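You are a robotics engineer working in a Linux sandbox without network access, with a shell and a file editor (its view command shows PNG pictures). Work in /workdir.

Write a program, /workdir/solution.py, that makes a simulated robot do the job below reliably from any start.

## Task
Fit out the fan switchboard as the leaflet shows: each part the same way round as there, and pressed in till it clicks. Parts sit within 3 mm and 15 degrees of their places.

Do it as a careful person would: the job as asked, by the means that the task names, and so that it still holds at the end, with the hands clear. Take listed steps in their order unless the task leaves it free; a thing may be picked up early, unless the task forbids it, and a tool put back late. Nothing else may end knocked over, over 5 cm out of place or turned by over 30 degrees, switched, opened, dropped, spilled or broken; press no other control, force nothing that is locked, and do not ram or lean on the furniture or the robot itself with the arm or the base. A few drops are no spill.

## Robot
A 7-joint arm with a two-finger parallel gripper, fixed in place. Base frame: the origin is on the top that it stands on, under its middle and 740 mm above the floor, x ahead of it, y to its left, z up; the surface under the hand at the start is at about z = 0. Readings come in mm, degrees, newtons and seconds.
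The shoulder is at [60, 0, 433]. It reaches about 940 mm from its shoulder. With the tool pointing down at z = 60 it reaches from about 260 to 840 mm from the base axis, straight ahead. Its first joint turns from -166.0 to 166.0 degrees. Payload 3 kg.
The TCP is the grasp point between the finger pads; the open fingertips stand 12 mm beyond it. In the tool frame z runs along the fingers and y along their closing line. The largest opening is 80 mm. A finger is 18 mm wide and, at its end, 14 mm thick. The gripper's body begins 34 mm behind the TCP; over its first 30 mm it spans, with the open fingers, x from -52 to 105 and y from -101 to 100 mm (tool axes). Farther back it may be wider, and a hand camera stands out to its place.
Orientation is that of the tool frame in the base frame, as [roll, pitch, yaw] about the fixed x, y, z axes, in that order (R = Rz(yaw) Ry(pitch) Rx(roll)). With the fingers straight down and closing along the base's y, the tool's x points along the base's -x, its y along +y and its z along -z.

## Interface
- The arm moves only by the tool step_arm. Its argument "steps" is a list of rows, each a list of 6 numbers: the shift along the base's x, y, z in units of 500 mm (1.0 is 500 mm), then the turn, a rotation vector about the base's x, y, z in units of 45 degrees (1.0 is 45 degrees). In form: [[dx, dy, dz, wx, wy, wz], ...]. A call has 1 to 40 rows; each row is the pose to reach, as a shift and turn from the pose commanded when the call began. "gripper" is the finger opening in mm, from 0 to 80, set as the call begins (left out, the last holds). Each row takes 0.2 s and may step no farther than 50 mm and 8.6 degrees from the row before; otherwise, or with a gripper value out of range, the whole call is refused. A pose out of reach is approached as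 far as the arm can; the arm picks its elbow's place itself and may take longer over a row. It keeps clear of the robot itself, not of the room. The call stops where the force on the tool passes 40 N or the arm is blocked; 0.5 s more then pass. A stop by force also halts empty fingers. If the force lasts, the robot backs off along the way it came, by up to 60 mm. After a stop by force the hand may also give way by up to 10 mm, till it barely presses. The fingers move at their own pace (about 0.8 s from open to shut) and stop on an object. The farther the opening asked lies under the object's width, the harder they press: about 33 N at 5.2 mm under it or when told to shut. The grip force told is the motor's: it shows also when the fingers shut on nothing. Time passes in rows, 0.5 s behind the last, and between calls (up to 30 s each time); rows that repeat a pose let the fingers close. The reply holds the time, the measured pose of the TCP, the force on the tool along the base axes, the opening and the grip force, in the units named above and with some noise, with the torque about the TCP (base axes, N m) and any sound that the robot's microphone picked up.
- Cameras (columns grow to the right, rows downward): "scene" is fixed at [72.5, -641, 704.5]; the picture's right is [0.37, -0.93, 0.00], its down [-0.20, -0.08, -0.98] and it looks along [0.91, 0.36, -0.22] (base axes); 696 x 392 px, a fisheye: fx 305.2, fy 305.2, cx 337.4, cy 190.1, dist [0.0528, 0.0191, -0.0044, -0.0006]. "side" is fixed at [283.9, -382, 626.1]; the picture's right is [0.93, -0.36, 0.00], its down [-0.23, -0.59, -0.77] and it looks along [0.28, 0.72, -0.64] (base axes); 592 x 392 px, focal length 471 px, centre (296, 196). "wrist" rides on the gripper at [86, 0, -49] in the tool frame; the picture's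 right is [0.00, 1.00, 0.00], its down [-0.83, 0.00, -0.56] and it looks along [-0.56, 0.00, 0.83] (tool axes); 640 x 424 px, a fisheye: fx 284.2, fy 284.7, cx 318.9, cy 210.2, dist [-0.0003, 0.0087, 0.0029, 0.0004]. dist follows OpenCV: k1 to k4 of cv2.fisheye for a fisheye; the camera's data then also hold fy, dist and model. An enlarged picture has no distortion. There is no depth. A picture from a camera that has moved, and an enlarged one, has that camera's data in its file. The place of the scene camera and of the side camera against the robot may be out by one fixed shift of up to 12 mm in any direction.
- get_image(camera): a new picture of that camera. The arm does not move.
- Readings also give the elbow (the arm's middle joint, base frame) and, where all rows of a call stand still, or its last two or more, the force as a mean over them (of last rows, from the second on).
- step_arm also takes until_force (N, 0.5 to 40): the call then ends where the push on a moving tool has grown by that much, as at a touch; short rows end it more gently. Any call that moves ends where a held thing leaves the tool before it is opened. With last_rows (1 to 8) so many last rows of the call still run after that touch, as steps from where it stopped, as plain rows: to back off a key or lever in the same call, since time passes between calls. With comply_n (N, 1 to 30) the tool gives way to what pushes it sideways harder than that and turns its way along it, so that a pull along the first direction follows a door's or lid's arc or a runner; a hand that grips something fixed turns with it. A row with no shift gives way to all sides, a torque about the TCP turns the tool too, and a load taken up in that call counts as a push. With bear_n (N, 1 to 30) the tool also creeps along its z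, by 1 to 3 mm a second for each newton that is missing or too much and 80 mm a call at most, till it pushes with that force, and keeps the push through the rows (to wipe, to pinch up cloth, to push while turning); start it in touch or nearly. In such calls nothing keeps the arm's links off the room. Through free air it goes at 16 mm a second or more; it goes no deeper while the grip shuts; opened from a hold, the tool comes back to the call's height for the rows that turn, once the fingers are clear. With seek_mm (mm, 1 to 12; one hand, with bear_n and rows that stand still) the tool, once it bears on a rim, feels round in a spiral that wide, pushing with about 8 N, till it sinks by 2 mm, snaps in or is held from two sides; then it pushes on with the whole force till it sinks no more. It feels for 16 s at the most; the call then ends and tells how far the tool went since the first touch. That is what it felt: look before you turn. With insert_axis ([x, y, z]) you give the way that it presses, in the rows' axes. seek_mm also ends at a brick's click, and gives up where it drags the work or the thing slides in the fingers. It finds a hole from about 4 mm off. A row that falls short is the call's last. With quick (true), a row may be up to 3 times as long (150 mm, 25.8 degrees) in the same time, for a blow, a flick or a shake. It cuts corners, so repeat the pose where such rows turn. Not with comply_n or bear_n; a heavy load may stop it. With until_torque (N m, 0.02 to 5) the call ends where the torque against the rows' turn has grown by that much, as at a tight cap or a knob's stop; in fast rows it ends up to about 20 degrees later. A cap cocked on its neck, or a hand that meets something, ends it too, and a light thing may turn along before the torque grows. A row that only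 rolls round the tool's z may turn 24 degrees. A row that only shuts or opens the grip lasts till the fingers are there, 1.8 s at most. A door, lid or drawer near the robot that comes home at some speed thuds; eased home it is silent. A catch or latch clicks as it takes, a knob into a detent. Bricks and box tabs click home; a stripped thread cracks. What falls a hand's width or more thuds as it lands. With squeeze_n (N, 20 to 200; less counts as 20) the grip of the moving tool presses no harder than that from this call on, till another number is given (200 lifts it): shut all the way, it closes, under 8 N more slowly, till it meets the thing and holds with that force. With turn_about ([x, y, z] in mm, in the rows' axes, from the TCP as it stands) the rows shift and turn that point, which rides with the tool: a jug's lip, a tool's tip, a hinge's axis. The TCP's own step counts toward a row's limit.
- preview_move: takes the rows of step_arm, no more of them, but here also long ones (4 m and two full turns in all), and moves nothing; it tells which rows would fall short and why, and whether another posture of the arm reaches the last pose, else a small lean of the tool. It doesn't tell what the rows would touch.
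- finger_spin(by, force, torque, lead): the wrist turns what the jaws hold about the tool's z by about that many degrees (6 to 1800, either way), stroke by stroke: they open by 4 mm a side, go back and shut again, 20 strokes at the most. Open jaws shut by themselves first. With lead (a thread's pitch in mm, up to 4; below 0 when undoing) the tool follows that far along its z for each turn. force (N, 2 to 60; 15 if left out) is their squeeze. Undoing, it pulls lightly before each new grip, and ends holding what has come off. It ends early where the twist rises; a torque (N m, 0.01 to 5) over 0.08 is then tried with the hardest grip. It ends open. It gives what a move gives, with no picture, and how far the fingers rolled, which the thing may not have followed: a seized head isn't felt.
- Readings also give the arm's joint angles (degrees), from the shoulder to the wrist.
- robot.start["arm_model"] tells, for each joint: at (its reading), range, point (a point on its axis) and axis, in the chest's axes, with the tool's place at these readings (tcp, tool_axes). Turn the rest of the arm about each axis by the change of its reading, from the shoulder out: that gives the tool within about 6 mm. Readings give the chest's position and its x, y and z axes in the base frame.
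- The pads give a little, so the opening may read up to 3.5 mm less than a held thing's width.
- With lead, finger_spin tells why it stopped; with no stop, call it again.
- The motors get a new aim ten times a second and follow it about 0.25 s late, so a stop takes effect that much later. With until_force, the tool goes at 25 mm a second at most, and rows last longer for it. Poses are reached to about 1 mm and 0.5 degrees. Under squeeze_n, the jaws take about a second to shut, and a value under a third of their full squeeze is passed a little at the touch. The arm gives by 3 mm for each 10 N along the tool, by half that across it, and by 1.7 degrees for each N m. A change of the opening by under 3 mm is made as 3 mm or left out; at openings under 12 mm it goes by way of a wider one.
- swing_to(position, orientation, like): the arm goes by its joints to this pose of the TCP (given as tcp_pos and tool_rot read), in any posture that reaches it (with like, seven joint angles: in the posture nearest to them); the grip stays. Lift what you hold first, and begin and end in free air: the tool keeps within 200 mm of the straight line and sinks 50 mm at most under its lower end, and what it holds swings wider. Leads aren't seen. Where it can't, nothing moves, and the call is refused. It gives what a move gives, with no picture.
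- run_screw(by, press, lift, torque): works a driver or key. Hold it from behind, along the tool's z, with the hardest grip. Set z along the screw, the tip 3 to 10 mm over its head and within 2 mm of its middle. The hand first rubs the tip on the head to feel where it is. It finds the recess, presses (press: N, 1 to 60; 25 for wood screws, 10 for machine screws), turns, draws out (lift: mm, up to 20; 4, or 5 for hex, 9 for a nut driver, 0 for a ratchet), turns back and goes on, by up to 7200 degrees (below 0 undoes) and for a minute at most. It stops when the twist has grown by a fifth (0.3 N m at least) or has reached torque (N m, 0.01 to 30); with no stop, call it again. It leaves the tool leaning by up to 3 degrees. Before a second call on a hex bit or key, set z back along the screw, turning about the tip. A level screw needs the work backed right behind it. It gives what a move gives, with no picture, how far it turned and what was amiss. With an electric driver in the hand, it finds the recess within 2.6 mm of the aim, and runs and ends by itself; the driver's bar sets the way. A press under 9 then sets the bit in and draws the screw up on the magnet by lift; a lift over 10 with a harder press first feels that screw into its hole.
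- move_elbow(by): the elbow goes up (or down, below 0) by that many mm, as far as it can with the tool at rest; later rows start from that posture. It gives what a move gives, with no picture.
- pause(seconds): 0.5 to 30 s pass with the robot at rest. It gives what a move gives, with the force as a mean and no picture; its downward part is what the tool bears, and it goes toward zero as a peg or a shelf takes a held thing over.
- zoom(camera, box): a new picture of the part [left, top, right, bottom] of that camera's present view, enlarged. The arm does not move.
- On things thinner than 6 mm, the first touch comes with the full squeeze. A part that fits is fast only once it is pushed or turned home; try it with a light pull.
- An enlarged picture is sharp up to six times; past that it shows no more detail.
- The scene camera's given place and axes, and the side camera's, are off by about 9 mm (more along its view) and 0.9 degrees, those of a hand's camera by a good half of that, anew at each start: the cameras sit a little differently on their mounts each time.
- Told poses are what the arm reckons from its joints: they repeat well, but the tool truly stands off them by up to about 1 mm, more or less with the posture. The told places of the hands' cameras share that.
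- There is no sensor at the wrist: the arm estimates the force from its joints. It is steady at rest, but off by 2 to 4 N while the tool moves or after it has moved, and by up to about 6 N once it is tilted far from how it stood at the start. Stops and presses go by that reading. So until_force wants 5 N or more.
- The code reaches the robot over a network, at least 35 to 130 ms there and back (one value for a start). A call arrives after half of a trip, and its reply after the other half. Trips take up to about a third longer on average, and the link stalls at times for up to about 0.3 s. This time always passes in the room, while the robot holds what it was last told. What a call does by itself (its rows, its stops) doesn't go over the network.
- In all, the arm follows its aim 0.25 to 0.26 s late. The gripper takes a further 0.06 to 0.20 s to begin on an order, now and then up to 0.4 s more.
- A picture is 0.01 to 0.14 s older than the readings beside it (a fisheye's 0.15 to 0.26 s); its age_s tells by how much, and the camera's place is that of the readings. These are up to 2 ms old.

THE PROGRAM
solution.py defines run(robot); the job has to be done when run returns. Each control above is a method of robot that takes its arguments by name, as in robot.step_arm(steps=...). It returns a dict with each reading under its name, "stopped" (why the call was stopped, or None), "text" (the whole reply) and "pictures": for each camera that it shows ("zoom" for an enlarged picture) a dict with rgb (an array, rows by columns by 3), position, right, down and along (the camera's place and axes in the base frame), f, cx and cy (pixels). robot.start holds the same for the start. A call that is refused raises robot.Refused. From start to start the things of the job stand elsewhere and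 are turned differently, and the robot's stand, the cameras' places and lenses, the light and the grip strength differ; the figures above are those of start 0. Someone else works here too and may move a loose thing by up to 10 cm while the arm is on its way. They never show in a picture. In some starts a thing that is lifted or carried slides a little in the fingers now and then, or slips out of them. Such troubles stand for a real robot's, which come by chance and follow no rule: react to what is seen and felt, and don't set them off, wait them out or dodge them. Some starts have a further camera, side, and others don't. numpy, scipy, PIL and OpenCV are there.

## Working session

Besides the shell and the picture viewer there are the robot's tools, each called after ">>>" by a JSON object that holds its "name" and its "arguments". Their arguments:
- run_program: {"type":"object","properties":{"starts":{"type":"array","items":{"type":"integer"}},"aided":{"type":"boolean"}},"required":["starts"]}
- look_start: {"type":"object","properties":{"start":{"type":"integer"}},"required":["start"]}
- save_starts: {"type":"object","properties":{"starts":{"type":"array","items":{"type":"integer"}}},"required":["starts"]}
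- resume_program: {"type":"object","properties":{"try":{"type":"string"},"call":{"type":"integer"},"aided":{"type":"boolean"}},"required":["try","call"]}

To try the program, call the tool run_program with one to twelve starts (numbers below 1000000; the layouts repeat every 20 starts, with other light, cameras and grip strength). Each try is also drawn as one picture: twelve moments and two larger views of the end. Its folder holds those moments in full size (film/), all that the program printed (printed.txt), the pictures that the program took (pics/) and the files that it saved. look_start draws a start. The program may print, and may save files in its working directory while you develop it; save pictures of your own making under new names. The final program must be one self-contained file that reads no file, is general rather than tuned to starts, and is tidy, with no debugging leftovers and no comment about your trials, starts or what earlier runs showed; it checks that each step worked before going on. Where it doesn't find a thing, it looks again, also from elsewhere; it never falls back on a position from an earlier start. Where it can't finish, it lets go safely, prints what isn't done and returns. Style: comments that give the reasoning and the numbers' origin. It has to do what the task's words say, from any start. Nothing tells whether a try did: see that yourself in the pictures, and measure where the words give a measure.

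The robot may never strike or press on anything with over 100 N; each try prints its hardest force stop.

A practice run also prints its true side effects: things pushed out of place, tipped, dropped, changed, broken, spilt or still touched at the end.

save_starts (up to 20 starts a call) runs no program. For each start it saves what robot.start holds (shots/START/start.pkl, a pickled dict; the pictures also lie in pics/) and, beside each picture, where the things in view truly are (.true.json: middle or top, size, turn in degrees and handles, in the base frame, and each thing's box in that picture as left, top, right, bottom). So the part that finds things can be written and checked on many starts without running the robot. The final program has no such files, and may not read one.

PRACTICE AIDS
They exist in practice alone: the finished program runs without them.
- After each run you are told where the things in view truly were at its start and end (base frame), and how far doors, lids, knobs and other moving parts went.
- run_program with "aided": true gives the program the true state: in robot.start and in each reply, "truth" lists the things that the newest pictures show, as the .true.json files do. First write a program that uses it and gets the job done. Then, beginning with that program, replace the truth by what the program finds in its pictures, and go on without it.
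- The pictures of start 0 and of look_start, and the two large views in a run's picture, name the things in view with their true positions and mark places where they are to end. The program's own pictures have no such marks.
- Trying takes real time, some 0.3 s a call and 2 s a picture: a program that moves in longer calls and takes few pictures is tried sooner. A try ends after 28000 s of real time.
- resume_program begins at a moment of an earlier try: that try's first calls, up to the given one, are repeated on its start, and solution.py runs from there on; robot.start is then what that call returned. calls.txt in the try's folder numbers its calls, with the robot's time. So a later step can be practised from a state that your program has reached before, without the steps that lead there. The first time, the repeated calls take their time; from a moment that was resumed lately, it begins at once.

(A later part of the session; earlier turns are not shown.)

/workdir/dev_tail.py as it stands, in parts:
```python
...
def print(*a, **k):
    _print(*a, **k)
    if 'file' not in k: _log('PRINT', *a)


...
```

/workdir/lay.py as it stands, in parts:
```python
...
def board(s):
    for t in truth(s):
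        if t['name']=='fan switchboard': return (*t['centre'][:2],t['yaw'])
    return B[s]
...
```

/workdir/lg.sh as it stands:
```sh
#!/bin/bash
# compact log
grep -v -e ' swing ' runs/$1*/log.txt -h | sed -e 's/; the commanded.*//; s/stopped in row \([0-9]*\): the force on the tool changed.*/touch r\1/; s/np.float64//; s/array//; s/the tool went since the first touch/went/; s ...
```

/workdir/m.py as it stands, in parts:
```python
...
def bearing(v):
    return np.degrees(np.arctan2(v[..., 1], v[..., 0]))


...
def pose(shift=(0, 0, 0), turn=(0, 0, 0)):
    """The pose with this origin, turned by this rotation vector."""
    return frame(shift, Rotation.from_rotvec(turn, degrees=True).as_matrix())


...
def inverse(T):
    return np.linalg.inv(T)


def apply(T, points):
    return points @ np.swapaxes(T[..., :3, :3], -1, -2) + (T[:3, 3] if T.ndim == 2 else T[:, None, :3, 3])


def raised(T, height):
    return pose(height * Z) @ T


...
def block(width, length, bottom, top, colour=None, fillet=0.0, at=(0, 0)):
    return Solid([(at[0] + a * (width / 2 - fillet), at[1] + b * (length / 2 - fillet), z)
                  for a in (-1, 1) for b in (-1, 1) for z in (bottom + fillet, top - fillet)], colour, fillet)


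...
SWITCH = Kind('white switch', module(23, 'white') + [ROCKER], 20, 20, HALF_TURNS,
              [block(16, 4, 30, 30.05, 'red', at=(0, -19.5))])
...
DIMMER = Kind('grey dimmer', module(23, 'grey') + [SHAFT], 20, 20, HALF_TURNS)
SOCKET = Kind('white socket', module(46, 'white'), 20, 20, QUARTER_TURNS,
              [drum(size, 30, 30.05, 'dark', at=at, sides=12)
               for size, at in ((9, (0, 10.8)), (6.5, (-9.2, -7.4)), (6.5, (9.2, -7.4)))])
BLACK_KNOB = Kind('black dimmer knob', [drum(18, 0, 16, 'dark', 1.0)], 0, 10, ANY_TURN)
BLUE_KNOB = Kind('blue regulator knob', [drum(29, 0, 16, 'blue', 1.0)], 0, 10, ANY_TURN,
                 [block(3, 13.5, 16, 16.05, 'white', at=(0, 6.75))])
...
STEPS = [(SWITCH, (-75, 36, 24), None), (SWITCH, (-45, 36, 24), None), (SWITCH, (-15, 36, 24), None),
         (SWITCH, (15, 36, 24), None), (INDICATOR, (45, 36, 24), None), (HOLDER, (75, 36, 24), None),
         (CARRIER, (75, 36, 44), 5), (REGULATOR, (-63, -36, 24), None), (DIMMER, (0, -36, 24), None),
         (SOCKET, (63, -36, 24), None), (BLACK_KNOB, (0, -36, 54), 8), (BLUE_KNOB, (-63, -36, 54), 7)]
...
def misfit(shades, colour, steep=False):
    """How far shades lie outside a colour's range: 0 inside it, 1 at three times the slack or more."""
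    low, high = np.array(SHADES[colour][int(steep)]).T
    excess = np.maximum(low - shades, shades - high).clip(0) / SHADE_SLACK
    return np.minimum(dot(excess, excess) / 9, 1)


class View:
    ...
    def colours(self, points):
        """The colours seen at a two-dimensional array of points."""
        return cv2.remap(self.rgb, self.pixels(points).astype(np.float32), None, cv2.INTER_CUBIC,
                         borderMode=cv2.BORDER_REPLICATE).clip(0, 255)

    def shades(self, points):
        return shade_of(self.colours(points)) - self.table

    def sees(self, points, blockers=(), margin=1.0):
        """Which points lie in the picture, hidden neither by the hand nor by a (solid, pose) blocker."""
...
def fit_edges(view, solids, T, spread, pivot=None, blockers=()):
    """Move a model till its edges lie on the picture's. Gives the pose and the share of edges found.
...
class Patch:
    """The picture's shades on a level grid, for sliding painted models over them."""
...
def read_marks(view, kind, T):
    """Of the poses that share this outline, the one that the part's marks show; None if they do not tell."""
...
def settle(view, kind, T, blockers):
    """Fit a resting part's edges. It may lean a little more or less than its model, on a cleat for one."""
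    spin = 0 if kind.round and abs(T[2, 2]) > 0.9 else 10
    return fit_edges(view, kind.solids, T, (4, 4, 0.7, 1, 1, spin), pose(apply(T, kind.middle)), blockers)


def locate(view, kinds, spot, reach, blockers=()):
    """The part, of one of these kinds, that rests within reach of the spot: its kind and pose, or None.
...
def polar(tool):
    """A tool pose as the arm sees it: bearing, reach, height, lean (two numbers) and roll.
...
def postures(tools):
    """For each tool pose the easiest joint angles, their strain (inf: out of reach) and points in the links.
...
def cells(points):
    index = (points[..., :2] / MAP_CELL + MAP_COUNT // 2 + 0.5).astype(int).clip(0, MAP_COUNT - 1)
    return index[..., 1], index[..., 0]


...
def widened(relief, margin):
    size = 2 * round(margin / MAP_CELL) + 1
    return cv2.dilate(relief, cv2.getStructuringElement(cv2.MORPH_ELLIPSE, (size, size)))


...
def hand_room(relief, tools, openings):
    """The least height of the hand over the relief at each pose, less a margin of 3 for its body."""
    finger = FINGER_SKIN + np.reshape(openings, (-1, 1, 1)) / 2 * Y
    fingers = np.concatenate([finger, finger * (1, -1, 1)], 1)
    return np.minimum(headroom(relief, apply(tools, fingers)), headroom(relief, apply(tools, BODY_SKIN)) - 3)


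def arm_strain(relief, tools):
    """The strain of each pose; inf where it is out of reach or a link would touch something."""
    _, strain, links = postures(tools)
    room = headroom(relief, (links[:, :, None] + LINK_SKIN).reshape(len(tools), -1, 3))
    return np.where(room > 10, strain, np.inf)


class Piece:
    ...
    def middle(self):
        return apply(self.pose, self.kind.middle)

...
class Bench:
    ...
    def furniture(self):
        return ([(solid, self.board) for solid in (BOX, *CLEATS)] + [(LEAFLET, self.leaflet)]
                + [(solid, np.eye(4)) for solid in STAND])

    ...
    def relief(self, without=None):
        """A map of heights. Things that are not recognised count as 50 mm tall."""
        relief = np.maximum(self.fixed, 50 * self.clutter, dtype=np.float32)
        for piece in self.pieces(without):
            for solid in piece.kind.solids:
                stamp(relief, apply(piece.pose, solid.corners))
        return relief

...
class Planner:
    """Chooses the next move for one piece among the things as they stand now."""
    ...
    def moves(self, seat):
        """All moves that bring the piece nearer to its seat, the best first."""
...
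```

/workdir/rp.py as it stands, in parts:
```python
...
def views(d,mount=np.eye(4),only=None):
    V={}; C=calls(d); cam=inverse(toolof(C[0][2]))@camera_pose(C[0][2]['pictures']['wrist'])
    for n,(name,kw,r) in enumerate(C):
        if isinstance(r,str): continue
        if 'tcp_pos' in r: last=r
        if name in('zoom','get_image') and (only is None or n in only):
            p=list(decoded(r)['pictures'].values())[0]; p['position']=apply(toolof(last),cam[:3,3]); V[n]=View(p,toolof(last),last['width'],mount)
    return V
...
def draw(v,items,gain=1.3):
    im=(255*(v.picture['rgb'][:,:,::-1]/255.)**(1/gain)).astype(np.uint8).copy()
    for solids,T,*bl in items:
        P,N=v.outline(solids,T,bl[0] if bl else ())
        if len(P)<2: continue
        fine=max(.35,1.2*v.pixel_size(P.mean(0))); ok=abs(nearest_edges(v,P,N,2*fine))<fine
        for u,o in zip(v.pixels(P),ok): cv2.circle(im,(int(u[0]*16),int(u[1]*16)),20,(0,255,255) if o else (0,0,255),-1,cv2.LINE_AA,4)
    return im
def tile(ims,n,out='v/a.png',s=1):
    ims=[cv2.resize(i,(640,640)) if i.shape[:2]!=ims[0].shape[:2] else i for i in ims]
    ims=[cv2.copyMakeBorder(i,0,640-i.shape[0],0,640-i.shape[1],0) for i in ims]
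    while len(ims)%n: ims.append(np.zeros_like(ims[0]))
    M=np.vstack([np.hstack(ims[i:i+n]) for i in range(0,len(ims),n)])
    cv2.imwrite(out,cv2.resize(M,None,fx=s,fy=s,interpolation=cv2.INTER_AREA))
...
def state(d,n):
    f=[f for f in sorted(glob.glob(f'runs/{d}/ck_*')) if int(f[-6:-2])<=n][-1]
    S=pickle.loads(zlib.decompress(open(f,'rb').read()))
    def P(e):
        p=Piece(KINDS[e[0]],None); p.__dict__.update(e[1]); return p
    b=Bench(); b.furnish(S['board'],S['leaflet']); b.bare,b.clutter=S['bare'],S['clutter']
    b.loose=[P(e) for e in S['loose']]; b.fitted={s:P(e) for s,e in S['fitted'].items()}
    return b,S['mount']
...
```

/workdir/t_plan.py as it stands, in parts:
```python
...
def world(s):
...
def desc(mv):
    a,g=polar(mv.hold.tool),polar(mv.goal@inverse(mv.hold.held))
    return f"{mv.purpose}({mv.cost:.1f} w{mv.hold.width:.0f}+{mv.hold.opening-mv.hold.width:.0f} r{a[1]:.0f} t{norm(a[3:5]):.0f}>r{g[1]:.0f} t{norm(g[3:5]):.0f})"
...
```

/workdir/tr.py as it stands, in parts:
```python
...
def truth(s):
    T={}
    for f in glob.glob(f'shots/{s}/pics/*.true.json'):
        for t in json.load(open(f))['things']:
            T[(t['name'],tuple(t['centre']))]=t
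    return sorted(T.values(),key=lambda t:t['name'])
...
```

```bash
cd /workdir; ./lg.sh 015_start3 170 | sed -n '/step 10/,$p' | head -12; cat > t1.py <<'E'
from rp import *
import t_plan
import re
L=open('runs/015_start3/log.txt').read()
n=int(re.search(r'== (\d+) t\d+ step 10',L)[1])
b,mount=state('015_start3',n)
p=[p for p in b.loose if p.kind is BLACK_KNOB][0]
P=Planner(b,p); mv=P.moves(b.board@pose(STEPS[10][1]))
hs=list(dict.fromkeys(x.hold for x in mv))
rel=widened(b.relief(p),12)
for h in hs[:6]:
    T=h.tool; print(polar(T),h.cost,t_plan.desc([x for x in mv if x.hold is h][0]))
    tools=np.array([raised(T,h) for h in (0,15,30,45,60,80,120)])
    print(hand_room(P.near,tools,45),hand_room(rel,tools,45),arm_strain(P.near,tools),postures(tools)[1])
E
python t1.py
```

```text
== 572 t1035 step 10 black dimmer knob [175.8 91.1 -0.1] up1.00 y90
 SETBACK 572 in advance the black dimmer knob cannot be got at
PRINT Step 11: the black dimmer knob cannot be got at; looking again.
 scan 579 [248. 386.] + [] - []
== 579 t1045 step 10 black dimmer knob [175.8 91.1 -0.1] up1.00 y90
 SETBACK 579 in advance the black dimmer knob cannot be got at
PRINT Step 11: the black dimmer knob cannot be got at; looking again.
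 scan 586 [339. 478.] + [] - []
== 586 t1055 step 10 black dimmer knob [175.8 91.1 -0.1] up1.00 y90
 SETBACK 586 in advance the black dimmer knob cannot be got at
PRINT Step 11: the black dimmer knob cannot be got at; looking again.
 scan 593 [468. 479.] + [] - []
```

```bash
cd /workdir; cat > t1.py <<'E'
from rp import *
import t_plan,tr
b,mount=state('015_start3',572)
print(b.clutter.sum(), [ (t['name'],t['centre']) for t in tr.truth(3) if 'knob' in t['name']])
p=[p for p in b.loose if p.kind is BLACK_KNOB][0]
P=Planner(b,p)
im=np.clip(b.relief(p)*2,0,255).astype(np.uint8); im=cv2.cvtColor(im,cv2.COLOR_GRAY2BGR); im[b.bare&(im[...,0]==0)]=(0,80,0); im[b.clutter]=(0,0,255)
r,c=cells(p.middle); cv2.circle(im,(int(c),int(r)),4,(255,255,0),-1)
cv2.imwrite('v/b.png',im[::-1][100:900,300:1100])
P.bench.clutter[:]=False; P=Planner(b,p); mv=P.moves(b.board@pose(STEPS[10][1])); print([t_plan.desc(x) for x in mv[:3]])
w=t_plan.world(3); q=[p for p in w.loose if p.kind is BLACK_KNOB][0]; print(q.middle,[t_plan.desc(x) for x in Planner(w,q).moves(w.board@pose(STEPS[10][1]))[:3]])
V=views('015_start3',mount,set(range(20,70)))
ims=[v.picture['rgb'][:,:,::-1] for v in V.values() if v.sees(p.middle[None])[0]]
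tile(ims[:2],2)
E
python t1.py
```

```text
6655 [('black dimmer knob', [176.0, 91.0, 8.0]), ('blue regulator knob', [153.0, 257.0, 8.0])]
['shift(3.3 w18+14 r149 t40>r446 t40)', 'shift(3.4 w18+14 r149 t40>r446 t40)', 'shift(3.4 w18+14 r149 t35>r446 t35)']
[176.  91.   8.] ['shift(3.6 w18+14 r149 t40>r463 t40)', 'shift(3.6 w18+14 r149 t40>r462 t40)', 'shift(3.6 w18+14 r149 t35>r462 t35)']
```

View /workdir/v/b.png

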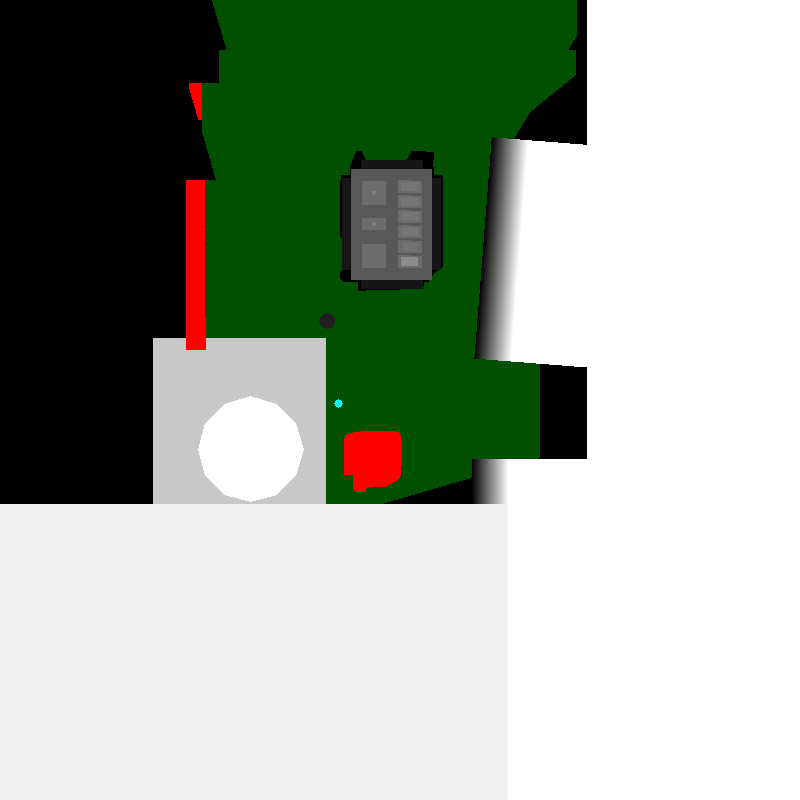

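View /workdir/v/a.png

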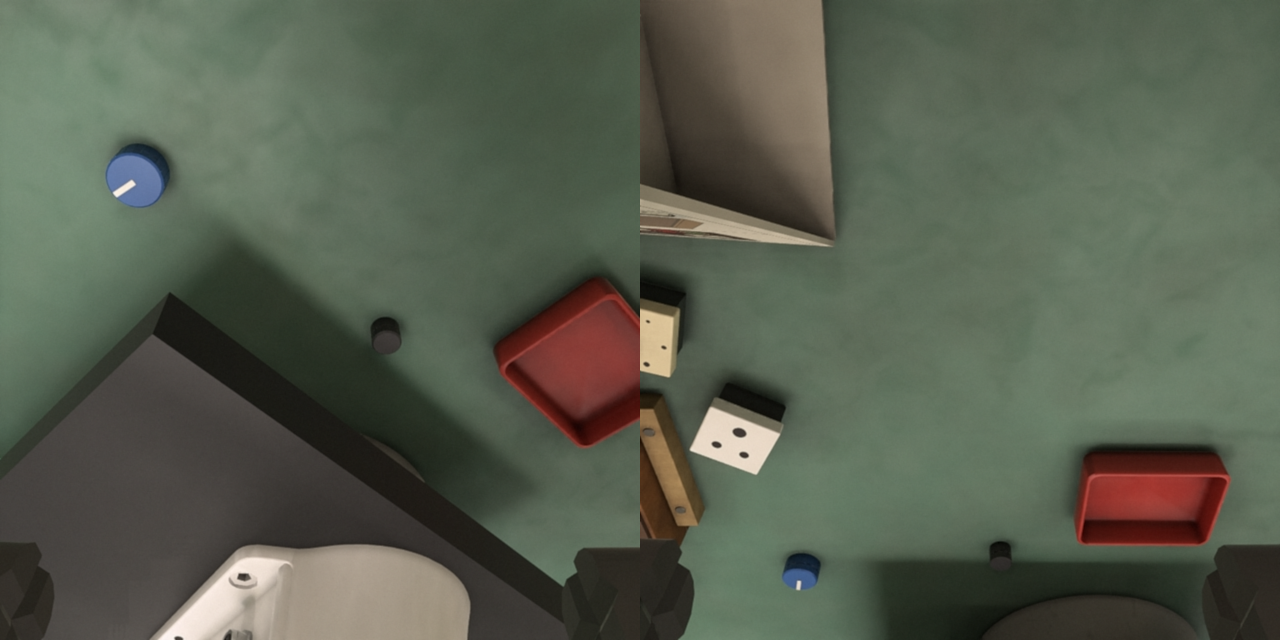

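```bash
cd /workdir; cat tr.py lay.py | head -40; python - <<'E'
import tr,lay,numpy as np
from m import *
for s in range(20):
    x,y,a=lay.board(s); B=pose((x,y,0),a*Z)
    print(s,(x,y,a),[(t['name'],apply(inverse(B),np.array(t['centre'],float)).round().tolist(),t['size'],round(t['yaw']-a)) for t in tr.truth(s) if not any(w in t['name'] for w in ('module','fuse','regul','knob','board','leaflet'))])
E
```

```text
import json,glob,numpy as np
def truth(s):
    T={}
    for f in glob.glob(f'shots/{s}/pics/*.true.json'):
        for t in json.load(open(f))['things']:
            T[(t['name'],tuple(t['centre']))]=t
    return sorted(T.values(),key=lambda t:t['name'])
if __name__=='__main__':
  names={}
  for s in range(20):
    T=truth(s)
    print('==',s,len(T), ' | '.join(f"{''.join(w[:3] for w in t['name'].split()[:2])} {t['centre'][0]:.0f},{t['centre'][1]:.0f},{t['centre'][2]:.0f} y{t['yaw']:.0f} t{t.get('tilt')}" for t in T))
    for t in T: names.setdefault(t['name'],set()).add((tuple(t['size']),t.get('tilt'),tuple(t['foot_top_z']),tuple(k for k in t if k not in('name','centre','size','yaw','tilt','foot_top_z','box'))))
  for n in names: print(n,names[n])
from tr import *; import cv2
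from geo import *
B={0:(554,153,-135),2:(483,153,-135),7:(518,189,-135),11:(483,153,-135),18:(350,-283,180)}
L={}
def board(s):
    for t in truth(s):
        if t['name']=='fan switchboard': return (*t['centre'][:2],t['yaw'])
    return B[s]
if __name__=='__main__':
  im=np.full((900,1600,3),255,np.uint8); f=lambda p:(int(800+p[0]),int(450-p[1]))
  cv2.rectangle(im,f((-110,80)),f((110,-80)),(0,60,120),2)
  for s in range(20):
    if s in (2,7,11,18): continue
    x,y,a=board(s); a=np.radians(a); R=np.array([[np.cos(a),np.sin(a)],[-np.sin(a),np.cos(a)]])
    q=R@(-np.array([x,y])); cv2.circle(im,f(q),12,(255,0,0),2); cv2.putText(im,str(s),f(q+[12,s%3*12-10]),0,.4,(255,0,0))
    for t in truth(s):
        q=R@(np.array(t['centre'][:2])-[x,y])
        if t['name']=='leaflet': cv2.rectangle(im,f(q+[-210,96]),f(q+[210,-96]),(150,150,150),1)
        elif t['name']!='fan switchboard': cv2.circle(im,f(q),8 if 'tray' not in t['name'] else 50,(0,0,255) if t['tilt'] else (0,150,0),1)
  cv2.imwrite('v/a.png',grid(im,1,50,(0,0,0)))
  ims=[]
  for s,c in ((17,'side'),(15,'side'),(3,'side'),(4,'wrist')):
    x,y,a=board(s); ims.append(grid(ortho(load(f'shots/{s}/start.pkl')['pictures'][c],(x,y),a,0,2000,1100,.45),.45,100))
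  tile(ims,2,'v/b.png',1,1.3)
0 (554, 153, -135) []
1 (518.0, 189.0, -135.0) []
2 (483, 153, -135) []
3 (283.0, 450.0, -90.0) []
4 (283.0, -350.0, -90.0) [('red scrap tray', [465.0, -30.0, 12.0], [100.0, 80.0, 24.0], 0)]
5 (483.0, 153.0, -135.0) []
6 (518.0, 118.0, -135.0) []
7 (518, 189, -135) []
8 (350.0, -283.0, 180.0) []
9 (448.0, 118.0, -135.0) []
10 (448.0, 47.0, -135.0) []
11 (483, 153, -135) []
12 (450.0, -233.0, 180.0) []
13 (483.0, 83.0, -135.0) []
14 (448.0, 47.0, -135.0) []
15 (448.0, 47.0, -135.0) [('red scrap tray', [465.0, -30.0, 12.0], [100.0, 80.0, 24.0], 0)]
16 (448.0, 118.0, -135.0) []
17 (233.0, 450.0, -90.0) []
18 (350, -283, 180) []
19 (448.0, 118.0, -135.0) []
```

```bash
cd /workdir; cat > t1.py <<'E'
from rp import *
for d in ('013_start0','015_start1','015_start2','015_start3','015_start4'):
    b,mount=state(d,72)
    V=views(d,mount,set(range(20,75)))
    for p in b.loose:
        if p.kind in (SWITCH,DIMMER,SOCKET):
            for n,v in V.items():
                pt=apply(p.pose,np.array([[x,y,z] for x,y,z in ([(s*11.5,y,25) for s in (-1,1) for y in (-10,0,10)] if p.kind is not SOCKET else [(15,15,30),(-15,15,30)])],float))
                pt=pt[pt[:,2]>15]
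                if v.sees(pt,b.furniture()).all() and len(pt):
                    a=Patch(v,p.middle,1.25,b.furniture()); t=a.seen&(misfit(a.shades,'table')<.1); loc=np.median(v.shades(a.grid)[t],0)
                    print(d,n,p.kind.name[:10],v.colours(pt[None])[0].mean(0).round(),v.shades(pt[None])[0].mean(0)-loc,round(float(np.exp(v.table[0]+loc[0])-8)))
E
python t1.py | awk '{print}' | sort -k3,4 | cut -c5- | head -70
```

```text
start0 25 grey dimme [142. 137. 140.] [0.38 0.22 0.13] 93
start0 29 grey dimme [138. 134. 135.] [0.38 0.21 0.12] 90
start0 45 grey dimme [141. 136. 140.] [0.39 0.22 0.13] 92
start0 49 grey dimme [143. 138. 141.] [0.45 0.21 0.13] 86
start1 31 grey dimme [111. 107. 103.] [0.36 0.21 0.12] 73
start1 35 grey dimme [246. 238. 237.] [0.62 0.23 0.1 ] 125
start1 47 grey dimme [143. 139. 139.] [0.29 0.21 0.12] 103
start1 51 grey dimme [137. 134. 135.] [0.31 0.2  0.13] 98
start1 69 grey dimme [254. 254. 254.] [0.6  0.2  0.11] 136
start2 21 grey dimme [131. 127. 127.] [0.37 0.18 0.12] 86
start2 46 grey dimme [148. 144. 143.] [0.3  0.2  0.12] 105
start3 28 grey dimme [132. 126. 120.] [0.42 0.18 0.11] 80
start3 32 grey dimme [166. 158. 152.] [0.36 0.2  0.13] 108
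start3 38 grey dimme [151. 145. 139.] [0.37 0.2  0.13] 98
start3 70 grey dimme [95. 91. 82.] [0.17 0.19 0.09] 74
start4 36 grey dimme [138. 135. 135.] [0.33 0.22 0.13] 95
start0 33 white sock [240. 226. 224.] [0.7  0.22 0.08] 111
start1 35 white sock [245. 240. 238.] [0.65 0.21 0.09] 122
start1 39 white sock [254. 249. 246.] [0.62 0.2  0.09] 131
start1 69 white sock [252. 247. 242.] [0.69 0.2  0.08] 119
start2 21 white sock [212. 203. 200.] [0.89 0.21 0.11] 80
start2 40 white sock [170. 162. 151.] [0.87 0.21 0.06] 63
start2 46 white sock [233. 222. 216.] [0.82 0.23 0.1 ] 94
start3 28 white sock [178. 165. 146.] [0.76 0.23 0.08] 72
start3 48 white sock [233. 217. 200.] [0.74 0.2  0.09] 100
start3 52 white sock [222. 206. 191.] [0.8  0.2  0.09] 89
start4 20 white sock [242. 240. 243.] [0.71 0.2  0.13] 115
start4 28 white sock [237. 233. 235.] [0.73 0.21 0.12] 109
start4 32 white sock [236. 229. 229.] [0.74 0.23 0.12] 106
start4 36 white sock [234. 225. 220.] [0.85 0.24 0.1 ] 92
start4 40 white sock [241. 234. 233.] [0.76 0.22 0.11] 106
start0 25 white swit [224. 211. 205.] [0.76 0.25 0.09] 96
start0 25 white swit [234. 219. 215.] [0.84 0.24 0.09] 91
start0 29 white swit [223. 210. 203.] [0.86 0.23 0.07] 85
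start0 29 white swit [251. 239. 234.] [0.8  0.24 0.09] 104
start0 29 white swit [254. 244. 240.] [0.76 0.24 0.09] 111
start0 29 white swit [254. 247. 245.] [0.74 0.23 0.09] 114
start0 41 white swit [253. 241. 238.] [0.84 0.22 0.08] 101
start0 45 white swit [222. 210. 205.] [0.85 0.23 0.08] 86
start0 49 white swit [203. 193. 184.] [0.85 0.22 0.06] 78
start0 49 white swit [249. 235. 230.] [0.78 0.25 0.09] 105
start0 53 white swit [214. 201. 194.] [0.82 0.24 0.08] 85
start0 53 white swit [253. 240. 239.] [0.82 0.23 0.09] 103
start0 57 white swit [191. 182. 173.] [0.76 0.25 0.08] 80
start0 57 white swit [203. 193. 185.] [0.81 0.25 0.08] 82
start0 63 white swit [242. 228. 223.] [0.8  0.25 0.09] 100
start0 63 white swit [244. 229. 225.] [0.78 0.26 0.09] 103
start0 63 white swit [245. 232. 228.] [0.79 0.25 0.09] 102
start0 69 white swit [177. 168. 161.] [0.93 0.23 0.07] 62
start1 31 white swit [235. 223. 214.] [0.86 0.26 0.1 ] 90
start1 35 white swit [227. 216. 208.] [0.83 0.26 0.1 ] 90
start1 35 white swit [245. 232. 230.] [0.76 0.26 0.11] 106
start1 39 white swit [254. 248. 248.] [0.58 0.2  0.08] 136
start1 47 white swit [252. 251. 248.] [0.62 0.21 0.09] 131
start1 55 white swit [244. 231. 223.] [0.81 0.26 0.1 ] 98
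start1 59 white swit [232. 219. 215.] [0.84 0.24 0.1 ] 91
start1 65 white swit [202. 194. 184.] [0.76 0.23 0.07] 86
start1 69 white swit [254. 253. 250.] [0.74 0.22 0.11] 117
start1 73 white swit [165. 159. 146.] [0.34 0.24 0.03] 108
start2 21 white swit [214. 209. 209.] [0.67 0.19 0.11] 104
start2 31 white swit [236. 225. 217.] [0.79 0.23 0.09] 98
start2 35 white swit [220. 212. 204.] [0.76 0.24 0.1 ] 95
start2 35 white swit [226. 217. 211.] [0.72 0.24 0.11] 102
start2 35 white swit [233. 224. 221.] [0.71 0.24 0.11] 107
start2 40 white swit [217. 207. 203.] [0.73 0.22 0.1 ] 97
start2 50 white swit [212. 201. 194.] [0.73 0.26 0.11] 93
start2 56 white swit [217. 205. 196.] [0.78 0.25 0.1 ] 90
start2 56 white swit [226. 215. 207.] [0.78 0.25 0.1 ] 95
start2 60 white swit [166. 157. 147.] [0.85 0.24 0.09] 62
start2 60 white swit [189. 179. 169.] [0.79 0.25 0.09] 77
```

```bash
cd /workdir; cat t_scan.py; cat build.sh; ls runs; du -sh runs; df -h /workdir | tail -1
```

```text
from rp import *; import time,sys,lay
def check(bench,s):
    tp=true_poses(s); used=set(); bad=[]
    for k,c in tp:
        mid=apply(c[0],np.array([0,0,k.corners[:,2].max()/2]))
        near=[p for p in bench.loose if norm(apply(p.pose,np.array([0,0,p.kind.corners[:,2].max()/2]))-mid)<15]
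        if not near: bad.append(f'MISSING {k.name} {mid.round()}'); continue
        for p in near:
            used.add(p); e=apply(p.pose,np.array([0,0,k.corners[:,2].max()/2]))-mid
            a=min(norm(difference(p.pose,T@pose(turn=t*Z))[1]) for T in c for t in k.turns)
            if p.kind is not k or norm(e)>2.5 or a>4: bad.append(f'{k.name} as {p.kind.name} {e.round(1)} {a:.0f}deg')
    bad+=[f'EXTRA {p.kind.name} {p.middle.round()}' for p in bench.loose if p not in used]
    return bad
if __name__=='__main__':
  for s,M,Lf in ((0,pose((4.4,2,.7),(.18,.29,-.41)),(0,204,0)),(3,pose((-2.94,3.22,5.75),(.37,-.27,-.48)),(48,189,-4)),(4,pose((5.73,-.88,-16.4),(.19,-.05,-.2)),(-12,191,-2))):
    x,y,a=lay.board(s); B=pose((x,y,0),a*Z); b=Bench(); b.furnish(B,B@pose((*Lf[:2],0),Lf[2]*Z)); t=time.time()
    for n,v in list(views(f'009_start{s}',M).items())[-6:]:
        b.scan(v,v.eye-v.pose[:3,2]*v.eye[2]/v.pose[2,2])
    print(s,len(b.loose),check(b,s),round(time.time()-t,1))
    R=b.relief(); im=np.dstack([(R/100*255).clip(0,255),b.bare*90,b.clutter*255]).astype(np.uint8)[::-1]
    cv2.imwrite(f'v/map{s}.png',im[80:1020,430:1070])
  cv2.imwrite('v/a.png',np.hstack([cv2.imread(f'v/map{s}.png') for s in (0,3,4)]))
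#!/bin/bash
cd /workdir; cat src/s*.py > m.py; cat m.py dev_tail.py > solution.py; python -m pyflakes m.py 2>/dev/null; python -c "import time;t=time.time();import m;print('import',round(time.time()-t,1))"
002_start1
003_start8
004_start0
005_start5
006_start8
007_start5
008_start16
009_start0
009_start3
009_start4
010_start4
011_start4
012_start0
013_start0
014_start0
015_start1
015_start2
015_start3
015_start4
722M	runs
/dev/vda        252G  2.4G   79G   3% /
```

```bash
cd /workdir; for d in 013_start0 015_start1 015_start2 015_start3; do ./lg.sh $d 150 | sed -n '/step 11/,$p' | grep -e confirm -e line_up -e verify; done; python - <<'E'
import tr
for s in range(4): print([(t['centre'],t['yaw']) for t in tr.truth(s) if 'blue' in t['name']])
E
```

```text
 confirm 614 [ 0.3 -0.1 -0.4] [ -0.3 -0. 141. ] [0.97, 0.94, 0.94]
 SETBACK 642 in confirm the blue regulator knob is not where it was
 confirm 655 [ 0.6 -0.3 -0.1] [-0.1 0.2 51. ] [0.98, 0.98, 0.52]
 line_up 664 in hand [-0. 1.6 0.1] [ 1.3 -0. -3. ] [0.92] home [ 2.2 0.2 34.9] [-0.3 1.5 -3.4]
 line_up 666 in hand [ 0. 0.4 -0.3] [-0.4 -0.2 0. ] [0.98] home [ 0.7 -0.6 17.9] [ 0.4 -0.4 -0.2]
 verify 674 (([ 0.1, -0.1, 0.5]), (1.0)) [1.0]
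 confirm 803 [ 0.6 -0.8 -0.1] [-0.1 -0.1 18. ] [0.93, 0.93, 0.99]
 line_up 817 in hand [-0.2 0. -0.4] [0.2 0.1 3. ] [1.0, 1.0] home [ 1. -0.6 35.2] [0. 0.2 3.4]
 verify 824 (([-0.1, 0. , 0.4]), array([-0.2, 0. , -3. ])) [0.95]
 confirm 596 [-0.3 0.5 0.1] [-0.1 0.6 51. ] [0.95, 0.96, 0.95]
 confirm 610 [0.6 0.2 0.3] [-0.1 0.1 -8.6] [0.99, 0.98, 0.53]
 line_up 624 in hand [ 0. -0.1 -0.1] [ 0.1 -0. 3. ] [0.98, 0.98] home [ 0.6 0.2 34.8] [-0.4 -0. 2.7]
 verify 634 (([-0.1, 0.1, 0.6]), array([0.1, 0. , 0.1])) [0.96]
 confirm 694 [0. 0.4 0.3] [ 0. 0. 87.] [0.96, 0.97, 0.96]
 confirm 708 [ 0.3 -0.5 -0.1] [ 0. -0.1 -2. ] [0.95, 0.95, 0.55]
 line_up 722 in hand [-0.1 0.1 0.2] [-0.1 0. -0. ] [0.96, 0.96] home [ 1.2 -1.2 36. ] [ 0.3 -0.2 -0.2]
 verify 730 (([-0. , -0.1, 0.5]), array([ 0.1, -0.1, -3. ])) [0.95]
[([275.0, 173.0, 8.0], 148.0)]
[([367.0, 251.0, 8.0], 15.0)]
[([212.0, 75.0, 8.0], 36.0)]
[([153.0, 257.0, 8.0], 77.0)]
```

```bash
cd /workdir; cat > t1.py <<'E'
from rp import *
ims=[]
for d,ns in (('015_start2',(596,624)),('015_start3',(694,)),('015_start1',(803,))):
    b,mount=state(d,ns[0])
    p=[p for p in b.loose if p.kind is BLUE_KNOB][0]
    V=views(d,mount,set(ns))
    for n,v in V.items():
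        if n==624: ims.append(v.picture['rgb'][:,:,::-1].copy()); continue
        k,T=locate(v,[BLUE_KNOB],p.middle*(1,1,0),25)
        T=read_marks(v,k,T); print(bearing(T[:3,0]))
        ims.append(draw(v,[(k.solids,T),(k.marks,T)]))
tile([cv2.resize(i[160:480,160:480],(640,640)) for i in ims],2,s=.8)
E
python t1.py
```

```text
51.00072350810966
86.99999522972728Traceback (most recent call last):
  File "/workdir/t1.py", line 9, in <module>
    k,T=locate(v,[BLUE_KNOB],p.middle*(1,1,0),25)
    ^^^
TypeError: cannot unpack non-iterable NoneType object
```

View /workdir/v/a.png

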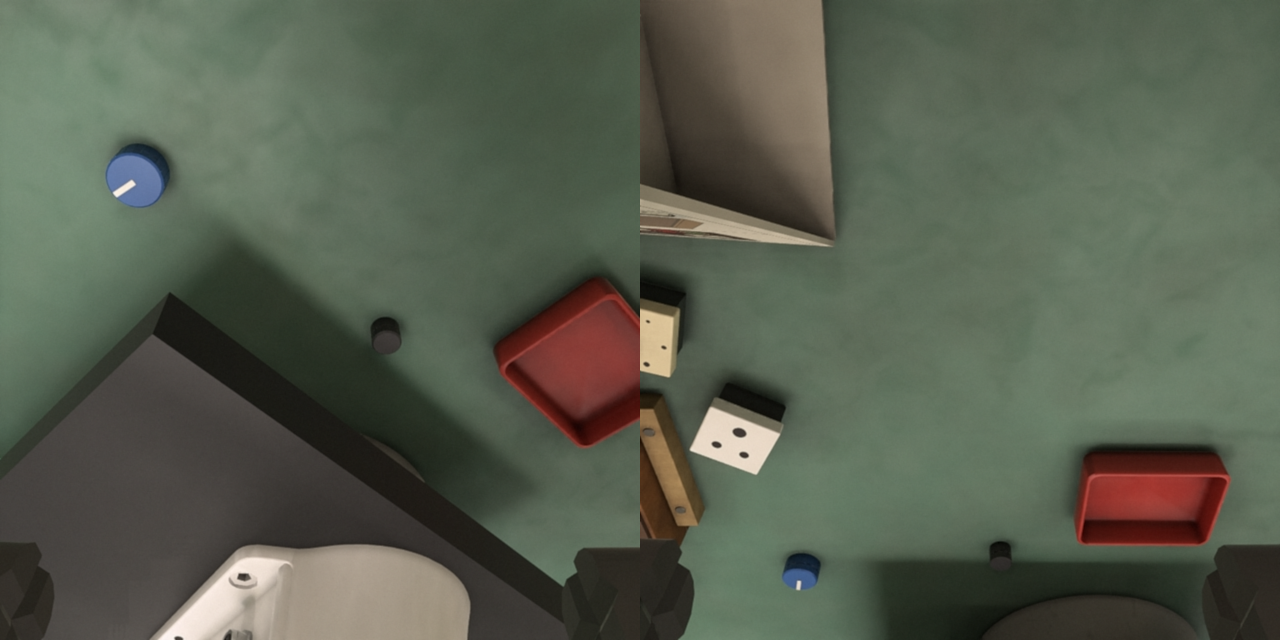

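```bash
cd /workdir; sed -i 's/k,T=locate(v,\[BLUE_KNOB\],p.middle\*(1,1,0),25)/k,T=BLUE_KNOB,settle(v,BLUE_KNOB,p.pose,())[0]/' t1.py; python t1.py
```

```text
51.000717677694
86.99998878114263
18.000054633478292
```

View /workdir/v/a.png

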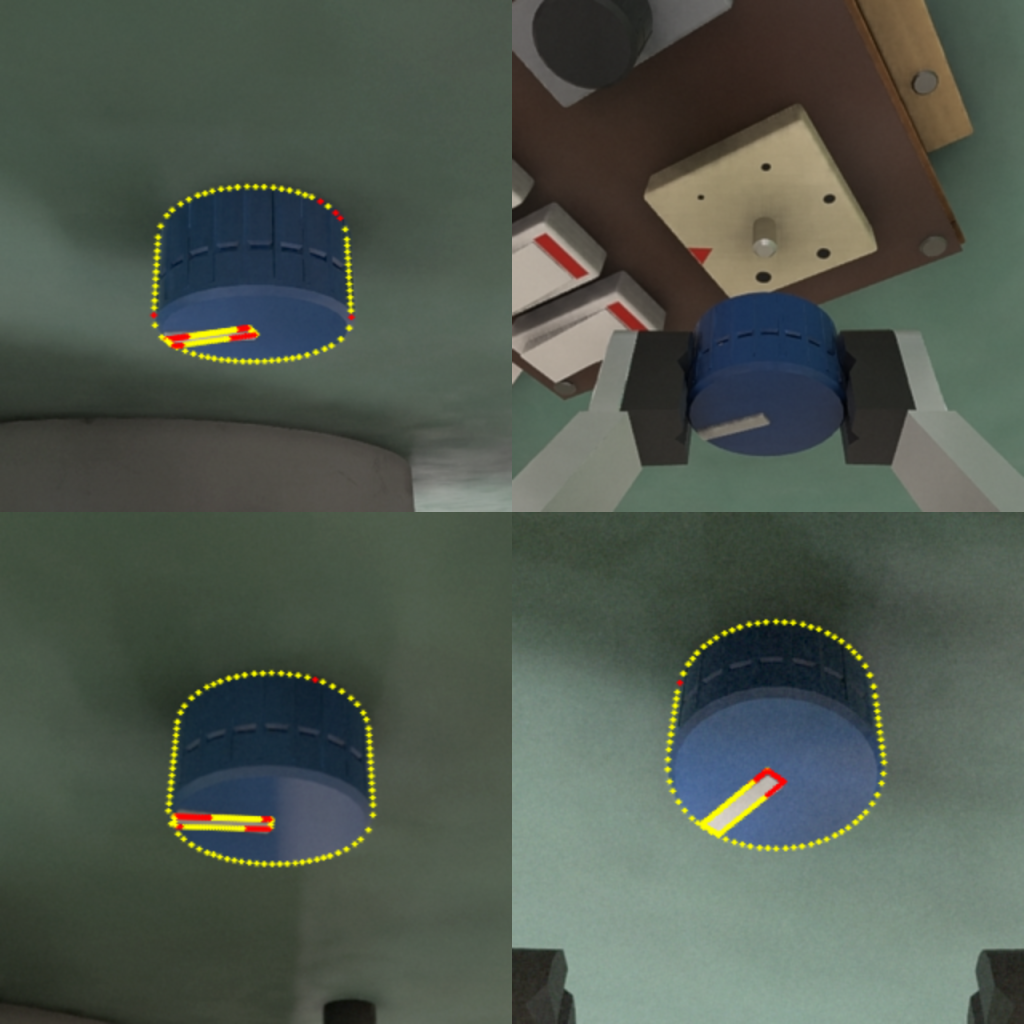

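```bash
cd /workdir; cat > t1.py <<'E'
from rp import *
for d,ns in (('015_start2',(596,)),('015_start3',(694,)),('015_start1',(803,)),('013_start0',(614,))):
    b,mount=state(d,ns[0])
    p=[p for p in b.loose if p.kind is BLUE_KNOB][0]
    v=views(d,mount,set(ns))[ns[0]]
    k,T=BLUE_KNOB,settle(v,BLUE_KNOB,p.pose,())[0]
    for h in (16,16.3,16.6,17):
      for w in (3,):
        k.marks=[block(w,13.5,h-.05,h,'white',at=(0,6.75))]
        T1=read_marks(v,k,T)
        T2,s=fit_edges(v,k.marks,T1,(0.5,0.5,1,0,0,15),T1)
        print(d,h,w,round(bearing(T1[:3,0]),1),round(bearing(T2[:3,0]),1),(inverse(T1)@T2)[:3,3],round(s,2))
E
python t1.py
```

```text
015_start2 16 3 51.0 37.3 [-0.18 -0.3   0.61] 0.96
015_start2 16.3 3 45.0 36.5 [-0.12 -0.33  0.35] 0.97
015_start2 16.6 3 39.0 35.7 [-0.07 -0.35  0.1 ] 1.0
015_start2 17 3 33.0 34.9 [ 0.01 -0.37 -0.26] 0.99
015_start3 16 3 87.0 75.3 [-0.09 -0.11  0.52] 0.96
015_start3 16.3 3 81.0 74.8 [-0.04 -0.11  0.27] 0.94
015_start3 16.6 3 78.0 74.5 [-0.   -0.1   0.01] 0.94
015_start3 17 3 72.0 74.1 [ 0.05 -0.09 -0.33] 0.92
015_start1 16 3 21.0 15.0 [-0.17  0.12  0.64] 0.97
015_start1 16.3 3 18.0 15.0 [-0.14  0.07  0.42] 0.97
015_start1 16.6 3 15.0 14.9 [-0.09  0.03  0.2 ] 0.97
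015_start1 17 3 15.0 14.9 [-0.04 -0.02 -0.09] 0.97
013_start0 16 3 141.0 147.5 [ 0.21 -0.09  0.55] 1.0
013_start0 16.3 3 144.0 147.6 [ 0.14 -0.11  0.32] 1.0
013_start0 16.6 3 147.0 147.7 [ 0.08 -0.12  0.09] 1.0
013_start0 17 3 150.0 147.8 [-0.   -0.12 -0.22] 1.0
```

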